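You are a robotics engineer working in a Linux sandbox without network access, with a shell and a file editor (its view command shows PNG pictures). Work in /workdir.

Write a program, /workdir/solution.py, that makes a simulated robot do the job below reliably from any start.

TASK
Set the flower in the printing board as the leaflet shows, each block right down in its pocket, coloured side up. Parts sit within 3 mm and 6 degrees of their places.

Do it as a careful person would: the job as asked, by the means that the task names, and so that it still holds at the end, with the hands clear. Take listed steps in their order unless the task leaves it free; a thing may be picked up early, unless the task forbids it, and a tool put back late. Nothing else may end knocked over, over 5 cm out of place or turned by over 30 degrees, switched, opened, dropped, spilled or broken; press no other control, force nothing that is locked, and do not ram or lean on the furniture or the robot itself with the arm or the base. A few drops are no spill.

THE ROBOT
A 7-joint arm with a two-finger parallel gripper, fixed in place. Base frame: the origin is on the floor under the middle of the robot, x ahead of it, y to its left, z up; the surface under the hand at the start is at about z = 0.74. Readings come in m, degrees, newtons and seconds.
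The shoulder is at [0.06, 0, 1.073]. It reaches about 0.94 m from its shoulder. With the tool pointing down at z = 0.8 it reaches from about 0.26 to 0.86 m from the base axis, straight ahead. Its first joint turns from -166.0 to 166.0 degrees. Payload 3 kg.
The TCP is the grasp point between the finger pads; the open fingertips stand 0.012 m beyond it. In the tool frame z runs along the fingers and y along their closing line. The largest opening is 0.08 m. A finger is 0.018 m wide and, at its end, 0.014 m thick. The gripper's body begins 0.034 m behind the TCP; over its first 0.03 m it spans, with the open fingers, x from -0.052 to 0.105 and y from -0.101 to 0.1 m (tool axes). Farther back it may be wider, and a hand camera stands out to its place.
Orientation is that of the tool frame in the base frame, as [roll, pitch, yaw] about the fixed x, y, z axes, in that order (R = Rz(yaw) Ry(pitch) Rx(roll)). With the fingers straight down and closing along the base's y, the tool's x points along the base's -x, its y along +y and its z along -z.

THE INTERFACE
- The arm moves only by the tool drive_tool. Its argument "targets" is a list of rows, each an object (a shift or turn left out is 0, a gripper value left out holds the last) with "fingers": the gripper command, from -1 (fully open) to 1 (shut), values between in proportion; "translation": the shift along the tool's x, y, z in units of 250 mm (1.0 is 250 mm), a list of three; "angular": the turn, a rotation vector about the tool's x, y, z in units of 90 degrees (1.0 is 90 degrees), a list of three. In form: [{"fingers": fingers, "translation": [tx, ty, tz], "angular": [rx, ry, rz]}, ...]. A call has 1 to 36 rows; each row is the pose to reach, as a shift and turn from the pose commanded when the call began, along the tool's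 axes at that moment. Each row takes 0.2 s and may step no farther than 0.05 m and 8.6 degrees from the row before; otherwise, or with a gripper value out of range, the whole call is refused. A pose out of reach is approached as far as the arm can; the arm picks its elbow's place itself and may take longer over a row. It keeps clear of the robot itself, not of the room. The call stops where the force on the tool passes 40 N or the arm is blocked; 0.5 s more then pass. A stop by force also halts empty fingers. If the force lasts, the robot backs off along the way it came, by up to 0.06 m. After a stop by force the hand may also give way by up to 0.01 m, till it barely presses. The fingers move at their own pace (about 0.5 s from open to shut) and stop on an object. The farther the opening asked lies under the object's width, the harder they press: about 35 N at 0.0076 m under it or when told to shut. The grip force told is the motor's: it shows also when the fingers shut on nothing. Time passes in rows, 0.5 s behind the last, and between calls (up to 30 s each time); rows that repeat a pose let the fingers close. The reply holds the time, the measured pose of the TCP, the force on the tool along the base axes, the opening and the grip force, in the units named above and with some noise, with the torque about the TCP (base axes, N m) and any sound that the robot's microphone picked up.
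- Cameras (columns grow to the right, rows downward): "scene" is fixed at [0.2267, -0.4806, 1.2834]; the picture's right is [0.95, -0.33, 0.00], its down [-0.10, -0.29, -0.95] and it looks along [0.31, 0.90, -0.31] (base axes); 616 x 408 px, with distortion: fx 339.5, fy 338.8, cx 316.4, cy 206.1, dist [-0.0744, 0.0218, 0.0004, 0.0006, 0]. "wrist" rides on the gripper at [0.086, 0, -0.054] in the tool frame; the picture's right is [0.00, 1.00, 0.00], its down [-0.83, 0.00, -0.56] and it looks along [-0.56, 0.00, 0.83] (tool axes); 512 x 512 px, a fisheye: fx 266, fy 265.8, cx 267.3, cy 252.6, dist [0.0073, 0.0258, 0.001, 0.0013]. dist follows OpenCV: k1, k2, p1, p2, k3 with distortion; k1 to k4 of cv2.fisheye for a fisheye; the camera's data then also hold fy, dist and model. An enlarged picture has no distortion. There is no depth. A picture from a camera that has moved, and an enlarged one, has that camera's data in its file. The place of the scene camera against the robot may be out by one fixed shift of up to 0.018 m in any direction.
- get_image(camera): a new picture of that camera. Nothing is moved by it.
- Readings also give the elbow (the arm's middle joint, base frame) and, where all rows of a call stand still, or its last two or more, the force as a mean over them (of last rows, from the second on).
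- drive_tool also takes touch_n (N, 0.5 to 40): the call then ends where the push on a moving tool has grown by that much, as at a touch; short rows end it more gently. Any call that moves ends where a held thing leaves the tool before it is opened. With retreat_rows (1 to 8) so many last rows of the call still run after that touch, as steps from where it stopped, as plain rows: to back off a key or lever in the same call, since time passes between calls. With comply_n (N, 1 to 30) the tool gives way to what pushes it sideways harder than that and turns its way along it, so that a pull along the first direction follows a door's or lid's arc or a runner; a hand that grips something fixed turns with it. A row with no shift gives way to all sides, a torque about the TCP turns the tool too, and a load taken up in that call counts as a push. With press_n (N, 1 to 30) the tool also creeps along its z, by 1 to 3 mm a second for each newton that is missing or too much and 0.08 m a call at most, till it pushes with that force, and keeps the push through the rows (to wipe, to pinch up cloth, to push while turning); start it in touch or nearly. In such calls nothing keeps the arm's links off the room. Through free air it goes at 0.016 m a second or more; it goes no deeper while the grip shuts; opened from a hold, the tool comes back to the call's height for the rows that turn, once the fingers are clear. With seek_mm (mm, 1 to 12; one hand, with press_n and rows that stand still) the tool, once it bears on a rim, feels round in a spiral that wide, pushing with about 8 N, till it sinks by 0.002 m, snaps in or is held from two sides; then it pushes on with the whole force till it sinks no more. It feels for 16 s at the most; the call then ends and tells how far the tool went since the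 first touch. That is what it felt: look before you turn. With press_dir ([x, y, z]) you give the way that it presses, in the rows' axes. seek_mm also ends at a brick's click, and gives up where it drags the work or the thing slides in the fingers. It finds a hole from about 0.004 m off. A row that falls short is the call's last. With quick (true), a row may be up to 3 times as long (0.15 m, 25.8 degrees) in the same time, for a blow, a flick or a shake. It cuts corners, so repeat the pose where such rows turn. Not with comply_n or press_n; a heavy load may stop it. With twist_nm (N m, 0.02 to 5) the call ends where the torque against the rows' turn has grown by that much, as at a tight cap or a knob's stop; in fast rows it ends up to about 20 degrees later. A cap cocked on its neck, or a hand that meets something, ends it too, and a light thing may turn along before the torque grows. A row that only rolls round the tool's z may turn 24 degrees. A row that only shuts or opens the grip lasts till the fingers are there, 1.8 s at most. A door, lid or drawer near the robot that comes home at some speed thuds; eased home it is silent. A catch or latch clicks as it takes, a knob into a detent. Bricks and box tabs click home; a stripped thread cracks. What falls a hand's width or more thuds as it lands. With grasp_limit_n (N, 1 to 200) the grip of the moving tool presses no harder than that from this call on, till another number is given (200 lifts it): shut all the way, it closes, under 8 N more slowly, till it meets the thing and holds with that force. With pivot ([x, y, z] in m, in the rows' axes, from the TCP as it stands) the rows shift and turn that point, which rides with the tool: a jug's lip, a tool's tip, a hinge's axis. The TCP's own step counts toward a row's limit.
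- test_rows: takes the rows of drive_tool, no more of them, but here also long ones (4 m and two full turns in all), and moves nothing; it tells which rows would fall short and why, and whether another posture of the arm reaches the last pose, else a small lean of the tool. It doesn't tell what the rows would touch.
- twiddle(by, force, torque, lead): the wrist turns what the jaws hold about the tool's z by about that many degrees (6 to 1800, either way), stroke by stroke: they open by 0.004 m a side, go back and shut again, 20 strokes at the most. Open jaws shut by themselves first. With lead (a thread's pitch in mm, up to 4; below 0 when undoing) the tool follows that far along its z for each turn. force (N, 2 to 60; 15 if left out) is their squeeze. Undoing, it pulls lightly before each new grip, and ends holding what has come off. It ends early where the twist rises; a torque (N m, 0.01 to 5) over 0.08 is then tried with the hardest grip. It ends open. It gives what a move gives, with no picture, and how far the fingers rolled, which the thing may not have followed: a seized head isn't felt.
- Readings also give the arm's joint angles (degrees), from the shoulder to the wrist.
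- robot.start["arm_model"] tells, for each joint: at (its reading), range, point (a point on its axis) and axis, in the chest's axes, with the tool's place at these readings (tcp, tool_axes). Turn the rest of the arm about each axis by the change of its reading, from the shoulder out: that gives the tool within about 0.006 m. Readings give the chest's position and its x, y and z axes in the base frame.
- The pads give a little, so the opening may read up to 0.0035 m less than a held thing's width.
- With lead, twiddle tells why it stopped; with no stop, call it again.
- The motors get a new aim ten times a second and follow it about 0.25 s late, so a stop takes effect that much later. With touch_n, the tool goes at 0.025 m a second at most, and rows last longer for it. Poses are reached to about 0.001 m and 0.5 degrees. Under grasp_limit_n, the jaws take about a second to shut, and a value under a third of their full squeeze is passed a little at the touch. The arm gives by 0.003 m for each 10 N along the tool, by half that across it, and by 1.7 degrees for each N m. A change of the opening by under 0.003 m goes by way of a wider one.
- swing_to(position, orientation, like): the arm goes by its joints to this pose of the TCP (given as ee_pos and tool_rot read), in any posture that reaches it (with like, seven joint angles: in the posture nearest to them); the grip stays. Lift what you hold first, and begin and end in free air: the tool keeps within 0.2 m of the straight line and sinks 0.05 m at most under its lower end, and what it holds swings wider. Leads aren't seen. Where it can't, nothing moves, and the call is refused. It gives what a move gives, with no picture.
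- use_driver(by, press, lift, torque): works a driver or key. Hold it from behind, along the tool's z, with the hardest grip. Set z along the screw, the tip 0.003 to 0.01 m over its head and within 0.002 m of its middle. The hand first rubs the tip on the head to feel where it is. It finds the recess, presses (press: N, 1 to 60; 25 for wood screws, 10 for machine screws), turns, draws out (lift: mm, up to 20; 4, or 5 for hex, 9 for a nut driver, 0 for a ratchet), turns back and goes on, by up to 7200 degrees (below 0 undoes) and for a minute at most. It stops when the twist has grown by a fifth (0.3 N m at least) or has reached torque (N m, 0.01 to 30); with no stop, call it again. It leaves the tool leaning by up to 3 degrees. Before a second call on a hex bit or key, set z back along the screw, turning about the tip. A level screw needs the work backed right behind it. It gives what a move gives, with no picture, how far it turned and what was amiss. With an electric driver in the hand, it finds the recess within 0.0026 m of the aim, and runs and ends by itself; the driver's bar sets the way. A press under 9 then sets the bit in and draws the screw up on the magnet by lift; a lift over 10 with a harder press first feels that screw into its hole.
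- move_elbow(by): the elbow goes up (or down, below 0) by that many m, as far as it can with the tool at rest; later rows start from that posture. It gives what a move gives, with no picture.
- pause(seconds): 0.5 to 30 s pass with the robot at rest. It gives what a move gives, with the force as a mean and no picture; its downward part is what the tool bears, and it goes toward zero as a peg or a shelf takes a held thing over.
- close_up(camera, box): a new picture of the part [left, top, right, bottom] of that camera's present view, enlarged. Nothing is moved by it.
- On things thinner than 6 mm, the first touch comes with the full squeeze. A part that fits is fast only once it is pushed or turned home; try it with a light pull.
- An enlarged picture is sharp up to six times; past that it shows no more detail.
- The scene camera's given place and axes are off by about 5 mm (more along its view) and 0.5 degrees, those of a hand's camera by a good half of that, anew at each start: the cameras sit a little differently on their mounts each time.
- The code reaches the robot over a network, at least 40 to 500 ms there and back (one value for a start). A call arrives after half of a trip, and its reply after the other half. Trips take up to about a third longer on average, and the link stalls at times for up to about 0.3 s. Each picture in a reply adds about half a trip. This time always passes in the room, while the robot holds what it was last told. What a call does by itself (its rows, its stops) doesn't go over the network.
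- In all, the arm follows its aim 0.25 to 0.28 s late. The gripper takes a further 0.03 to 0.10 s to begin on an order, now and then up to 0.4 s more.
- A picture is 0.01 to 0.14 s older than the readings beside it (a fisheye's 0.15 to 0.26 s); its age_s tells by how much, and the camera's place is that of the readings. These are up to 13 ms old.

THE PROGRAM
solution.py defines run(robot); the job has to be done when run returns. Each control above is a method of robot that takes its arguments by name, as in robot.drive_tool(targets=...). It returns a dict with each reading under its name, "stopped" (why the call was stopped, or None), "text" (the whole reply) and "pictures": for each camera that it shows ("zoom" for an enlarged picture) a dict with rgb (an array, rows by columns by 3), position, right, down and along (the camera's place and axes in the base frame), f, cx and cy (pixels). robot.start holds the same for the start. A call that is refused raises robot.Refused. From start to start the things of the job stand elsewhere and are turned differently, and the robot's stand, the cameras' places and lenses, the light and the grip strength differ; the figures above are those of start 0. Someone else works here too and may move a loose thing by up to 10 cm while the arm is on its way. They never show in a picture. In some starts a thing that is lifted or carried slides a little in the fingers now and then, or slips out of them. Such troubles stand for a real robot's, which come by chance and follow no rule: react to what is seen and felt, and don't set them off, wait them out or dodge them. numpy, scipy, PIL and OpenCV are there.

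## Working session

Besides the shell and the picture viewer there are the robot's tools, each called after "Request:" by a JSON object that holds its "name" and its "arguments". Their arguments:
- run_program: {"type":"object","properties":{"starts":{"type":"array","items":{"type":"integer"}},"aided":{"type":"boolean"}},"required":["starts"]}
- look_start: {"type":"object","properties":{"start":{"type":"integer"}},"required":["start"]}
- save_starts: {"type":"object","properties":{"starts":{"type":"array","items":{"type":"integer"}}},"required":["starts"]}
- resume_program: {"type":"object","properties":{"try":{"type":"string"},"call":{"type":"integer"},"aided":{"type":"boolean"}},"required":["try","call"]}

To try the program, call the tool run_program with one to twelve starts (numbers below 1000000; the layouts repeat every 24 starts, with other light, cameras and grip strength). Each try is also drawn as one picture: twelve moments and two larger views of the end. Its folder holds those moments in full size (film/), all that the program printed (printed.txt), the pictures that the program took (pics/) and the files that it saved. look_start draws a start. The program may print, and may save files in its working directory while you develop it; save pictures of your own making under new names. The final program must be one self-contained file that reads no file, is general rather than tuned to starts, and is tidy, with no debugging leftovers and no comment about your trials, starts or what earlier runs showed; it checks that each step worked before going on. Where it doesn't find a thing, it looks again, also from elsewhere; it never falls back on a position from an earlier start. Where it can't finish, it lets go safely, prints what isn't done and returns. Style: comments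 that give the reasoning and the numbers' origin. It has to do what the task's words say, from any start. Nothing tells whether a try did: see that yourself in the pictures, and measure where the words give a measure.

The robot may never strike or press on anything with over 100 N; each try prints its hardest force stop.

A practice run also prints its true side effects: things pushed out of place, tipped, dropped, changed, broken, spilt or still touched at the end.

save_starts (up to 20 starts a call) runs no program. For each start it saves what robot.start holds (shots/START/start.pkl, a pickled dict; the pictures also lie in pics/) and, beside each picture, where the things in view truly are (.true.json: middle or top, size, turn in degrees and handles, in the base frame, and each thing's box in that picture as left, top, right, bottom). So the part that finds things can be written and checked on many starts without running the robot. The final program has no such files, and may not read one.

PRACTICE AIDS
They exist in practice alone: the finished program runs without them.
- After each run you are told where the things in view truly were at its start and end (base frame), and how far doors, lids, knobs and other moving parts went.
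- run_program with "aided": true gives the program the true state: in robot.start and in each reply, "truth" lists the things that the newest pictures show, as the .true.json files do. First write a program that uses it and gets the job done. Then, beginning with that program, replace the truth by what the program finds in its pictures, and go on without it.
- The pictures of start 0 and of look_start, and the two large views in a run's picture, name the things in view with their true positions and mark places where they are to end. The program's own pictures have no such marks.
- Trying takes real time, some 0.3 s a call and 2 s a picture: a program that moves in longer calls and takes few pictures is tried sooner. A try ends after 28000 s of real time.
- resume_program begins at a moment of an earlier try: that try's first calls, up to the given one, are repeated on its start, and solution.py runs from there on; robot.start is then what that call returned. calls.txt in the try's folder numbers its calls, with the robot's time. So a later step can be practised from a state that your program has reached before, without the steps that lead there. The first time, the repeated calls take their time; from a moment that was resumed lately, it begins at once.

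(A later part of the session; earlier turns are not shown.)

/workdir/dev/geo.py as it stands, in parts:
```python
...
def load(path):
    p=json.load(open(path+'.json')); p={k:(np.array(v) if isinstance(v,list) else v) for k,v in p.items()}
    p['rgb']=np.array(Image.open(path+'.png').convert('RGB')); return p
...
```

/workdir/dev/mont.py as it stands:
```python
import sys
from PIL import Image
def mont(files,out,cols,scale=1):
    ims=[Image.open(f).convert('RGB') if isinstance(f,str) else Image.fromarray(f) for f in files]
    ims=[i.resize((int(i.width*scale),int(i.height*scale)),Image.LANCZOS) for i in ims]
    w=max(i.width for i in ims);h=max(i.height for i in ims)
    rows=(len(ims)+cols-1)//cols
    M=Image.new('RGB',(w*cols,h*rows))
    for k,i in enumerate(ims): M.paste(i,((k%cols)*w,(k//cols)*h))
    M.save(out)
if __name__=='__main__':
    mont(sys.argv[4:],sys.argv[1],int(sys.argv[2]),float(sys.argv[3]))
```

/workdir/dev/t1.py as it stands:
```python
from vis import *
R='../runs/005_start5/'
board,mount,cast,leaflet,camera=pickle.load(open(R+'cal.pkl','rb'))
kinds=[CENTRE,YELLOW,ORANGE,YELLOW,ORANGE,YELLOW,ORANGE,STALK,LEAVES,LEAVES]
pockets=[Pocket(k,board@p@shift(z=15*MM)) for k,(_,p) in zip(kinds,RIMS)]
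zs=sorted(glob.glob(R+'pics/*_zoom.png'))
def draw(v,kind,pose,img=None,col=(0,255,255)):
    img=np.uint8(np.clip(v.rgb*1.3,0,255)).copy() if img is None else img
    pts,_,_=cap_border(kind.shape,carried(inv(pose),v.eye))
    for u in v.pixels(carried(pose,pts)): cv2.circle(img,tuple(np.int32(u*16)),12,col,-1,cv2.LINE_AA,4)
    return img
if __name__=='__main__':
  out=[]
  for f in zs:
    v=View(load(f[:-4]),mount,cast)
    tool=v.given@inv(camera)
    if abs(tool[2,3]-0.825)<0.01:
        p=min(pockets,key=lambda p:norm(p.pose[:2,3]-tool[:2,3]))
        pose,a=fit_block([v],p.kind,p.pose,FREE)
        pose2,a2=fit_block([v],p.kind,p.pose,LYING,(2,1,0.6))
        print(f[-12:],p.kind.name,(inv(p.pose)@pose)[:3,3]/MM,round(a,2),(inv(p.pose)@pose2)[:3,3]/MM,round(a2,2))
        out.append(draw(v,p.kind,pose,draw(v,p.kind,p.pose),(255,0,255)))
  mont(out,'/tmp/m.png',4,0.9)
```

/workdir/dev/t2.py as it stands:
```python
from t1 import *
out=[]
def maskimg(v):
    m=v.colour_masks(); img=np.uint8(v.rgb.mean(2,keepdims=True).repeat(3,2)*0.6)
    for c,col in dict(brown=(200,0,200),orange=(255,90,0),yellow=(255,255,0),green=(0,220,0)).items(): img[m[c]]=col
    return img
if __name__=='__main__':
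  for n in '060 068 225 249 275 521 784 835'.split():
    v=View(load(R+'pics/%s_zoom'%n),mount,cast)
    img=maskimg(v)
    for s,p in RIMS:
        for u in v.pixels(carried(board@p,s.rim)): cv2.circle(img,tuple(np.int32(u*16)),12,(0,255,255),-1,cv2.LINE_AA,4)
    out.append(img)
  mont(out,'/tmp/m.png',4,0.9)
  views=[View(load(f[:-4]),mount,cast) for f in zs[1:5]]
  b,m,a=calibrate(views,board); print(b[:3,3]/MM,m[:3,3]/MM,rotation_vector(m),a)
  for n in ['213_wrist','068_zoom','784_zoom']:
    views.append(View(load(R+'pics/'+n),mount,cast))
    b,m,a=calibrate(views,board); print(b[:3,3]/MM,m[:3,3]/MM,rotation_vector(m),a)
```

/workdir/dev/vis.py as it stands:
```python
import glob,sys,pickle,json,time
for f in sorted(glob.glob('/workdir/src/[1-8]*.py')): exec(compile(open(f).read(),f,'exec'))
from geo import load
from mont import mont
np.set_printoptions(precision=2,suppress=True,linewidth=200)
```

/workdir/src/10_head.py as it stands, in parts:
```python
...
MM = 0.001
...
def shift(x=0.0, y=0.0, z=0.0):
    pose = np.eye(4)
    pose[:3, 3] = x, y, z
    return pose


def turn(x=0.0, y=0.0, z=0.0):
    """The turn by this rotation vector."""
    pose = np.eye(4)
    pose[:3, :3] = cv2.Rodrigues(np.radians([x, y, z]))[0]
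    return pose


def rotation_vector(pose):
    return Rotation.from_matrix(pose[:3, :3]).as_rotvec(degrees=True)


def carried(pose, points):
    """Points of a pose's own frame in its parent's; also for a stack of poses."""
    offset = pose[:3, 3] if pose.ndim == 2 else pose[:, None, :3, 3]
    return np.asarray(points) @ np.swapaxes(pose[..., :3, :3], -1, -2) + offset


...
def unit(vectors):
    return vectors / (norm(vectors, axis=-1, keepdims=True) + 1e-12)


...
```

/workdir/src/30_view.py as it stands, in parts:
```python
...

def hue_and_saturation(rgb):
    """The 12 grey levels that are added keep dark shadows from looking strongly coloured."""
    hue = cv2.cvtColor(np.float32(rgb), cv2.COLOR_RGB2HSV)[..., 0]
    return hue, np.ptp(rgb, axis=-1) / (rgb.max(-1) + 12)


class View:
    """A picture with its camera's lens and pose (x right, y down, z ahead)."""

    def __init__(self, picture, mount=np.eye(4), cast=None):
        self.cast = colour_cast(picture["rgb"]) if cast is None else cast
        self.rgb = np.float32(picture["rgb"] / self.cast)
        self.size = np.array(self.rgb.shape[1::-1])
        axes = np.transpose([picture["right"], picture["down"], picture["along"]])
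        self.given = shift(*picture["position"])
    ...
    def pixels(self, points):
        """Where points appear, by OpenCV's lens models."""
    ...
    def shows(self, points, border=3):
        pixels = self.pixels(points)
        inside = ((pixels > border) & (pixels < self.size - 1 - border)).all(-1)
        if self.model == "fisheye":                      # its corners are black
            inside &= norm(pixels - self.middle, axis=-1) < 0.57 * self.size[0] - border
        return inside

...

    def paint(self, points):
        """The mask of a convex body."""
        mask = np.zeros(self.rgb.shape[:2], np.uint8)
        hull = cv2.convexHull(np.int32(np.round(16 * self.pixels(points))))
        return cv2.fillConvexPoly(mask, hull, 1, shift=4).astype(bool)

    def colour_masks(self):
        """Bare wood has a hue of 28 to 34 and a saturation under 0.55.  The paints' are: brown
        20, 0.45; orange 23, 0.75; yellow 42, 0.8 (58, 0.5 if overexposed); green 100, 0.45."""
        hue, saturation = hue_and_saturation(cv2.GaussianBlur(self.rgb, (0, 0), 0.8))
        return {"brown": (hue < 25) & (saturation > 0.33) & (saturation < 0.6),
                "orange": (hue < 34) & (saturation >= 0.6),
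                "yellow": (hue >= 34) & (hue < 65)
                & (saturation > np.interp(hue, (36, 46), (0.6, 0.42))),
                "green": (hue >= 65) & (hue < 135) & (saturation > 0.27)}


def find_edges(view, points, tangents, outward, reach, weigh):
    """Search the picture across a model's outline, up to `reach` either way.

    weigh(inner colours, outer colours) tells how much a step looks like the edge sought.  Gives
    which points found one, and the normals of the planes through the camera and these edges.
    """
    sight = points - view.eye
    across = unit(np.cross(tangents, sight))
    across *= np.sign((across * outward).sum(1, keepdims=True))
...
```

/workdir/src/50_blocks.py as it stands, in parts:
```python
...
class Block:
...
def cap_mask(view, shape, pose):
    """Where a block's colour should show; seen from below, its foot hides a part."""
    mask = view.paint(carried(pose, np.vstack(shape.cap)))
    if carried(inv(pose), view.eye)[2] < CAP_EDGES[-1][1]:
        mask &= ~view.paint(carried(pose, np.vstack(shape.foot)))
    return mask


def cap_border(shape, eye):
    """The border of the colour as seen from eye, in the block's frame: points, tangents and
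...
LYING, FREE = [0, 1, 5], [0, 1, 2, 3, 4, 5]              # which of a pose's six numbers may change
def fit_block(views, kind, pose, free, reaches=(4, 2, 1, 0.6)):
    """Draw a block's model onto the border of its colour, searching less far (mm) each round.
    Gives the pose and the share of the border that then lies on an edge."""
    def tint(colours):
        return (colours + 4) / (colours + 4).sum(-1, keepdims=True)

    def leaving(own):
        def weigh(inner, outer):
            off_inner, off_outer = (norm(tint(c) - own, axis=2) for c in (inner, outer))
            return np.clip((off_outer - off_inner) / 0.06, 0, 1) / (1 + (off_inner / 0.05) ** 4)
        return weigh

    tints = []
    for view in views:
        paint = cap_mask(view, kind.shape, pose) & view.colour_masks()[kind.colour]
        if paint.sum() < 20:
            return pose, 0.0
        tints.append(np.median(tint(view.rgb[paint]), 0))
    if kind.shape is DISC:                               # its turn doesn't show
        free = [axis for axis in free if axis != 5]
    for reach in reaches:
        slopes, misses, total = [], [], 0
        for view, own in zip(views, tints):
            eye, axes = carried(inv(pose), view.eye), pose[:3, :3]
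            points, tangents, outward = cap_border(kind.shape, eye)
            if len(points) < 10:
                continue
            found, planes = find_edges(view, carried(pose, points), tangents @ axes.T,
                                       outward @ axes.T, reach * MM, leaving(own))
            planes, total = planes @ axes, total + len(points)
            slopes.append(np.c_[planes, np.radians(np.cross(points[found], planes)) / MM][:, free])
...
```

View /tmp/m.png

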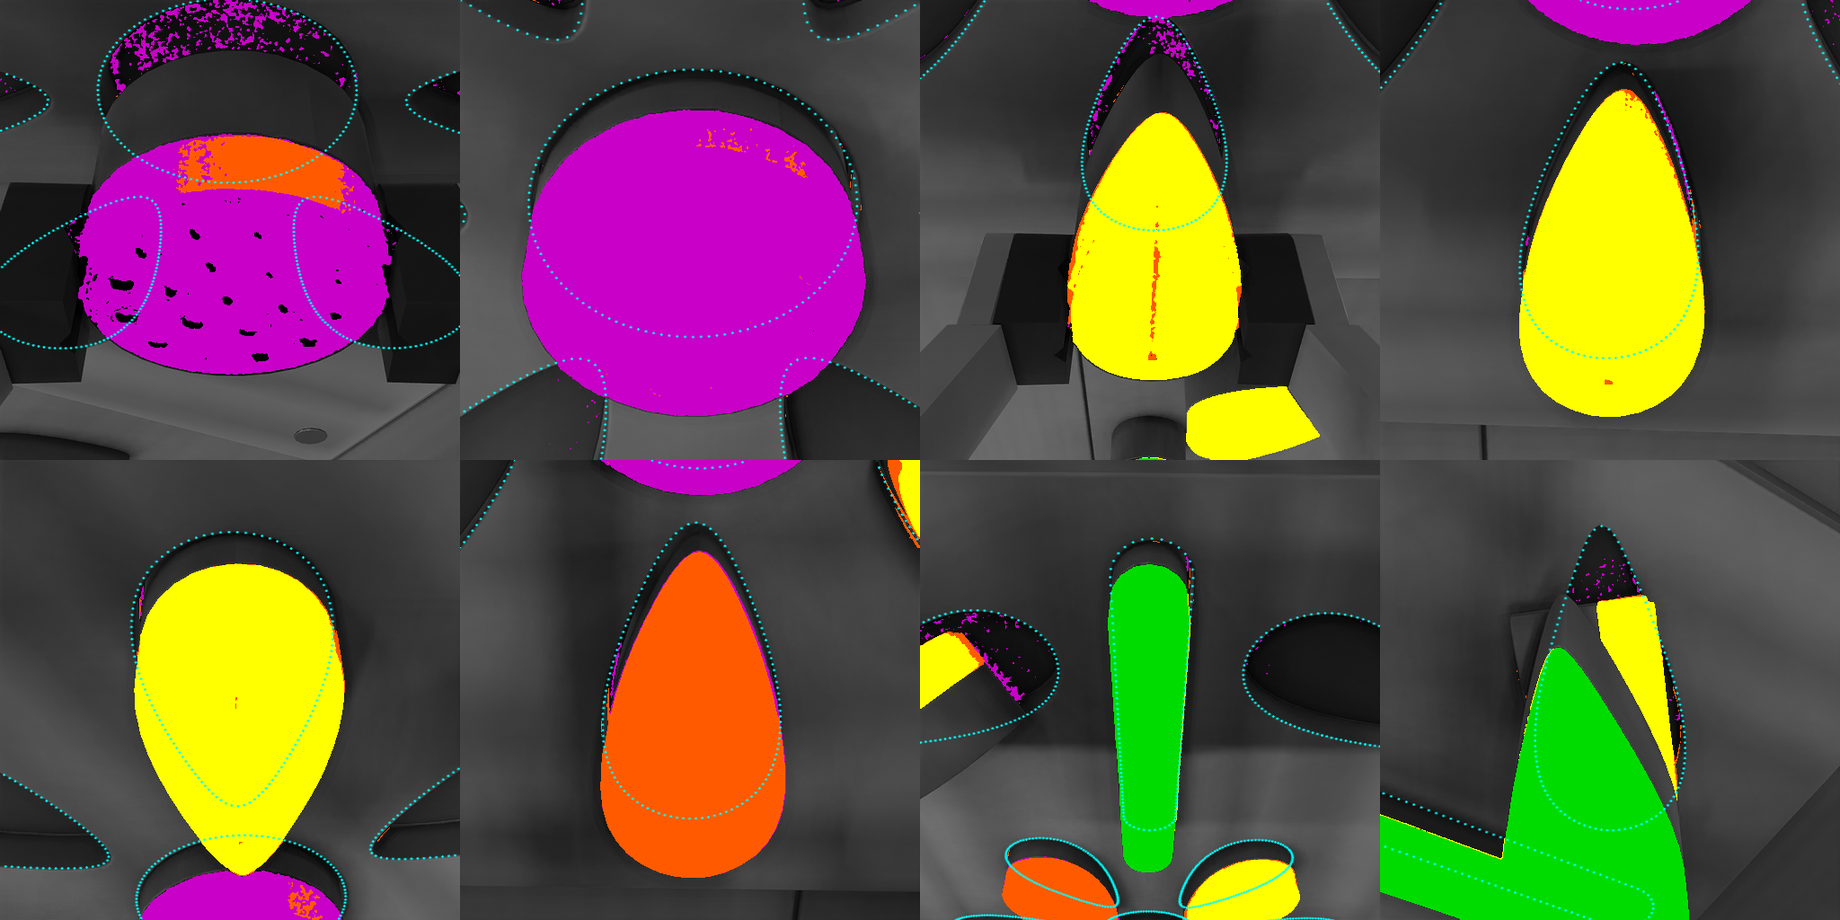

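```bash
cd /workdir; python3 - <<'EOF'
import re
p='src/30_view.py'; s=open(p).read()
a=s.index('def hue_and_saturation'); b=s.index('class View')
s=s[:a]+'''def paints(rgb):
    """Which pixels show each paint.  Bare wood has a hue of 28 to 34 and a saturation under 0.55.
    The paints' are: brown 20, 0.45; orange 23, 0.75; yellow 42, 0.8 (58, 0.5 if overexposed);
    green 100, 0.45.  The 12 grey levels that are added keep shadows from looking coloured."""
    hue = cv2.cvtColor(np.float32(rgb), cv2.COLOR_RGB2HSV)[..., 0]
    saturation = np.ptp(rgb, axis=-1) / (rgb.max(-1) + 12)
    return {"brown": (hue < 25) & (saturation > 0.33) & (saturation < 0.65),
            "orange": (hue < 34) & (saturation >= 0.6),
            "yellow": (hue >= 34) & (hue < 65) & (saturation > np.interp(hue, (36, 46), (0.6, 0.42))),
            "green": (hue >= 65) & (hue < 135) & (saturation > 0.27)}


'''+s[b:]
a=s.index('    def colour_masks'); b=s.index('def find_edges')
s=s[:a]+'''    def colour_masks(self):
        return paints(cv2.GaussianBlur(self.rgb, (0, 0), 0.8))


'''+s[b:]
s=s.replace('def paint(self, points)','def outline(self, points)')
open(p,'w').write(s)
p='src/50_blocks.py'; s=open(p).read()
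s=s.replace('view.paint(','view.outline(')
a=s.index('    def tint(colours)'); b=s.index('    if kind.shape is DISC:')
s=s[:a]+'''    def leaving_paint(inner, outer):
        return paints(inner)[kind.colour] & ~paints(outer)[kind.colour]

'''+s[b:]
s=s.replace('for view, own in zip(views, tints):','for view in views:').replace('leaving(own)','leaving_paint')
open(p,'w').write(s)
EOF
cd dev; python3 t1.py; cat > t3.py <<'EOF'
from t1 import *
ws=sorted(glob.glob(R+'pics/*_wrist.png'),key=lambda f:int(f.split('/')[-1].split('_')[0]))
views=[View(load(f[:-4]),mount,cast) for f in ws[-6:]]
own={0:'068',5:'249',3:'275',4:'502',2:'521',7:'784',8:'801'}
for i,n in own.items():
    p=pockets[i]
    vs=[v for v in views if v.shows(p.pose[:3,3]) and unit(v.eye-p.pose[:3,3])[2]>0.5]
    for extra in ([],[View(load(R+'pics/%s_zoom'%n),mount,cast)]):
        pose,a=fit_block(vs+extra,p.kind,p.pose,FREE)
        d=inv(p.pose)@pose; print(i,p.kind.name,len(vs),d[:3,3]/MM,rotation_vector(d),round(a,2))
EOF
python3 t3.py
```

```text
068_zoom.png flower centre [-0.07  0.35  1.44] 1.0 [ 0.41 -0.44  0.  ] 0.93
249_zoom.png yellow petal [ 1.01 -0.1   2.78] 0.98 [-0.41 -0.12  0.  ] 0.56
275_zoom.png yellow petal [-1.15  0.79  1.54] 1.0 [0.17 0.72 0.  ] 0.92
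502_zoom.png orange petal [-0.71  0.26  1.67] 0.98 [0.51 0.29 0.  ] 0.98
521_zoom.png orange petal [ 0.49 -0.36  2.36] 0.97 [-0.64 -0.44  0.  ] 0.63
784_zoom.png stalk [-1.26 -0.4   2.28] 0.95 [ 0.51 -0.33  0.  ] 0.91
801_zoom.png leaf [-0.37  0.38  1.44] 1.0 [0.82 0.35 0.  ] 0.94
835_zoom.png leaf [-1.45  3.32 16.37] 0.24 [0. 0. 0.] 0.0
0 flower centre 2 [ 0.03 -1.53 -0.18] [-1.37  1.2   0.01] 0.39
0 flower centre 2 [ 0.67 -0.68 -0.75] [-3.44  0.81  0.  ] 0.48
5 yellow petal 2 [-1.43  2.19  1.45] [ 0.58 -0.96  1.49] 0.35
5 yellow petal 2 [-0.58 -0.18 -0.26] [ 1.28  1.19 -0.46] 0.42
3 yellow petal 2 [-0.7  -1.07 -0.22] [ 6.41 -1.86 -0.55] 0.52
3 yellow petal 2 [ 0.26 -0.73 -1.14] [ 8.76 -1.24 -1.9 ] 0.44
4 orange petal 2 [-1.29  0.48 -0.18] [-7.59 -4.1   1.59] 0.42
4 orange petal 2 [-0.42  0.03  0.97] [ 2.27 -0.38  1.05] 0.58
2 orange petal 2 [-0.74 -1.69  0.78] [-1.93 -2.56 -3.91] 0.41
2 orange petal 2 [-0.42 -0.46 -0.14] [-1.22  0.84  0.68] 0.46
7 stalk 2 [-0.06 -1.07  0.47] [ 0.19  0.2  -0.23] 0.63
7 stalk 2 [-0.08 -0.12  0.56] [-7.76  0.48 -0.07] 0.58
8 leaf 2 [-0.31  0.66  0.79] [ 2.03  0.4  -0.21] 0.78
8 leaf 2 [0.02 0.57 0.53] [0.58 0.05 0.12] 0.7
```

```bash
cd /workdir/dev; cat > t4.py <<'EOF'
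from t1 import *
import vis
own={0:'068',5:'249',3:'275',4:'502',2:'521',7:'784',8:'801'}
data=[]
for i,n in own.items():
    p=pockets[i]; v=View(load(R+'pics/%s_zoom'%n),mount,cast); sh=p.kind.shape
    pose,a=fit_block([v],p.kind,p.pose,FREE)
    eye=carried(inv(pose),v.eye); pts,tan,outw=cap_border(sh,eye)
    found,planes=find_edges(v,carried(pose,pts),tan@pose[:3,:3].T,outw@pose[:3,:3].T,0.6*MM,lambda i,o:paints(i)[p.kind.colour]&~paints(o)[p.kind.colour])
    pts,tan=pts[found],tan[found]
    ring=np.argmin(abs(pts[:,2:]-np.array(CAP_EDGES)[:,1]),1)
    data.append((p,v,pts,np.cross(tan,(0,0,1)),ring,planes))
def res(x):
    out=[]
    for k,(p,v,pts,nor,ring,planes) in enumerate(data):
        q=x[6+3*k:9+3*k]
        P=pts-nor*x[:3][ring,None]*MM+np.outer(x[3:6][ring],(0,0,MM))
        out.append(((carried(p.pose@shift(q[0]*MM,q[1]*MM)@turn(z=q[2]),P)-v.eye)*planes).sum(1)/MM); out.append(q*0.3)
    return np.concatenate(out)
r=least_squares(res,np.zeros(6+3*len(data)),loss='soft_l1',f_scale=0.1)
print(np.array(CAP_EDGES).T/MM+r.x[:6].reshape(2,3)); print(r.x[6:].reshape(-1,3)); print(np.median(abs(r.fun)))
ws=sorted(glob.glob(R+'pics/*_wrist.png'),key=lambda f:int(f.split('/')[-1].split('_')[0]))
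from t2 import maskimg
out=[]
for f in ws[-4:-2]:
    v=View(load(f[:-4]),mount,cast)
    u=v.pixels(board[:3,3]).astype(int)
    for img in (np.uint8(np.clip(v.rgb,0,255)),maskimg(v)):
        big=cv2.resize(img,None,fx=4,fy=4,interpolation=cv2.INTER_NEAREST)
        for p in pockets:
            pts,_,_=cap_border(p.kind.shape,carried(inv(p.pose),v.eye))
            for w in v.pixels(carried(p.pose,pts))[::3]: cv2.circle(big,tuple(np.int32((w*4+1.5)*16)),12,(0,255,255),-1,cv2.LINE_AA,4)
        out.append(big[4*(u[1]-150):4*(u[1]+50),4*(u[0]-90):4*(u[0]+90)])
mont(out,'/tmp/m.png',2,1)
EOF
python3 t4.py
```

```text
[[ 0.66  0.07 -0.06]
 [ 0.14 -0.7  -8.04]]
[[ 0.23 -0.29  0.02]
 [-0.5  -0.26  0.21]
 [-0.21  0.7  -0.4 ]
 [ 0.2   0.29  0.8 ]
 [-0.71 -0.36 -0.18]
 [ 0.24 -0.36  0.05]
 [ 0.44  0.37 -0.02]]
0.037337637563791826
```

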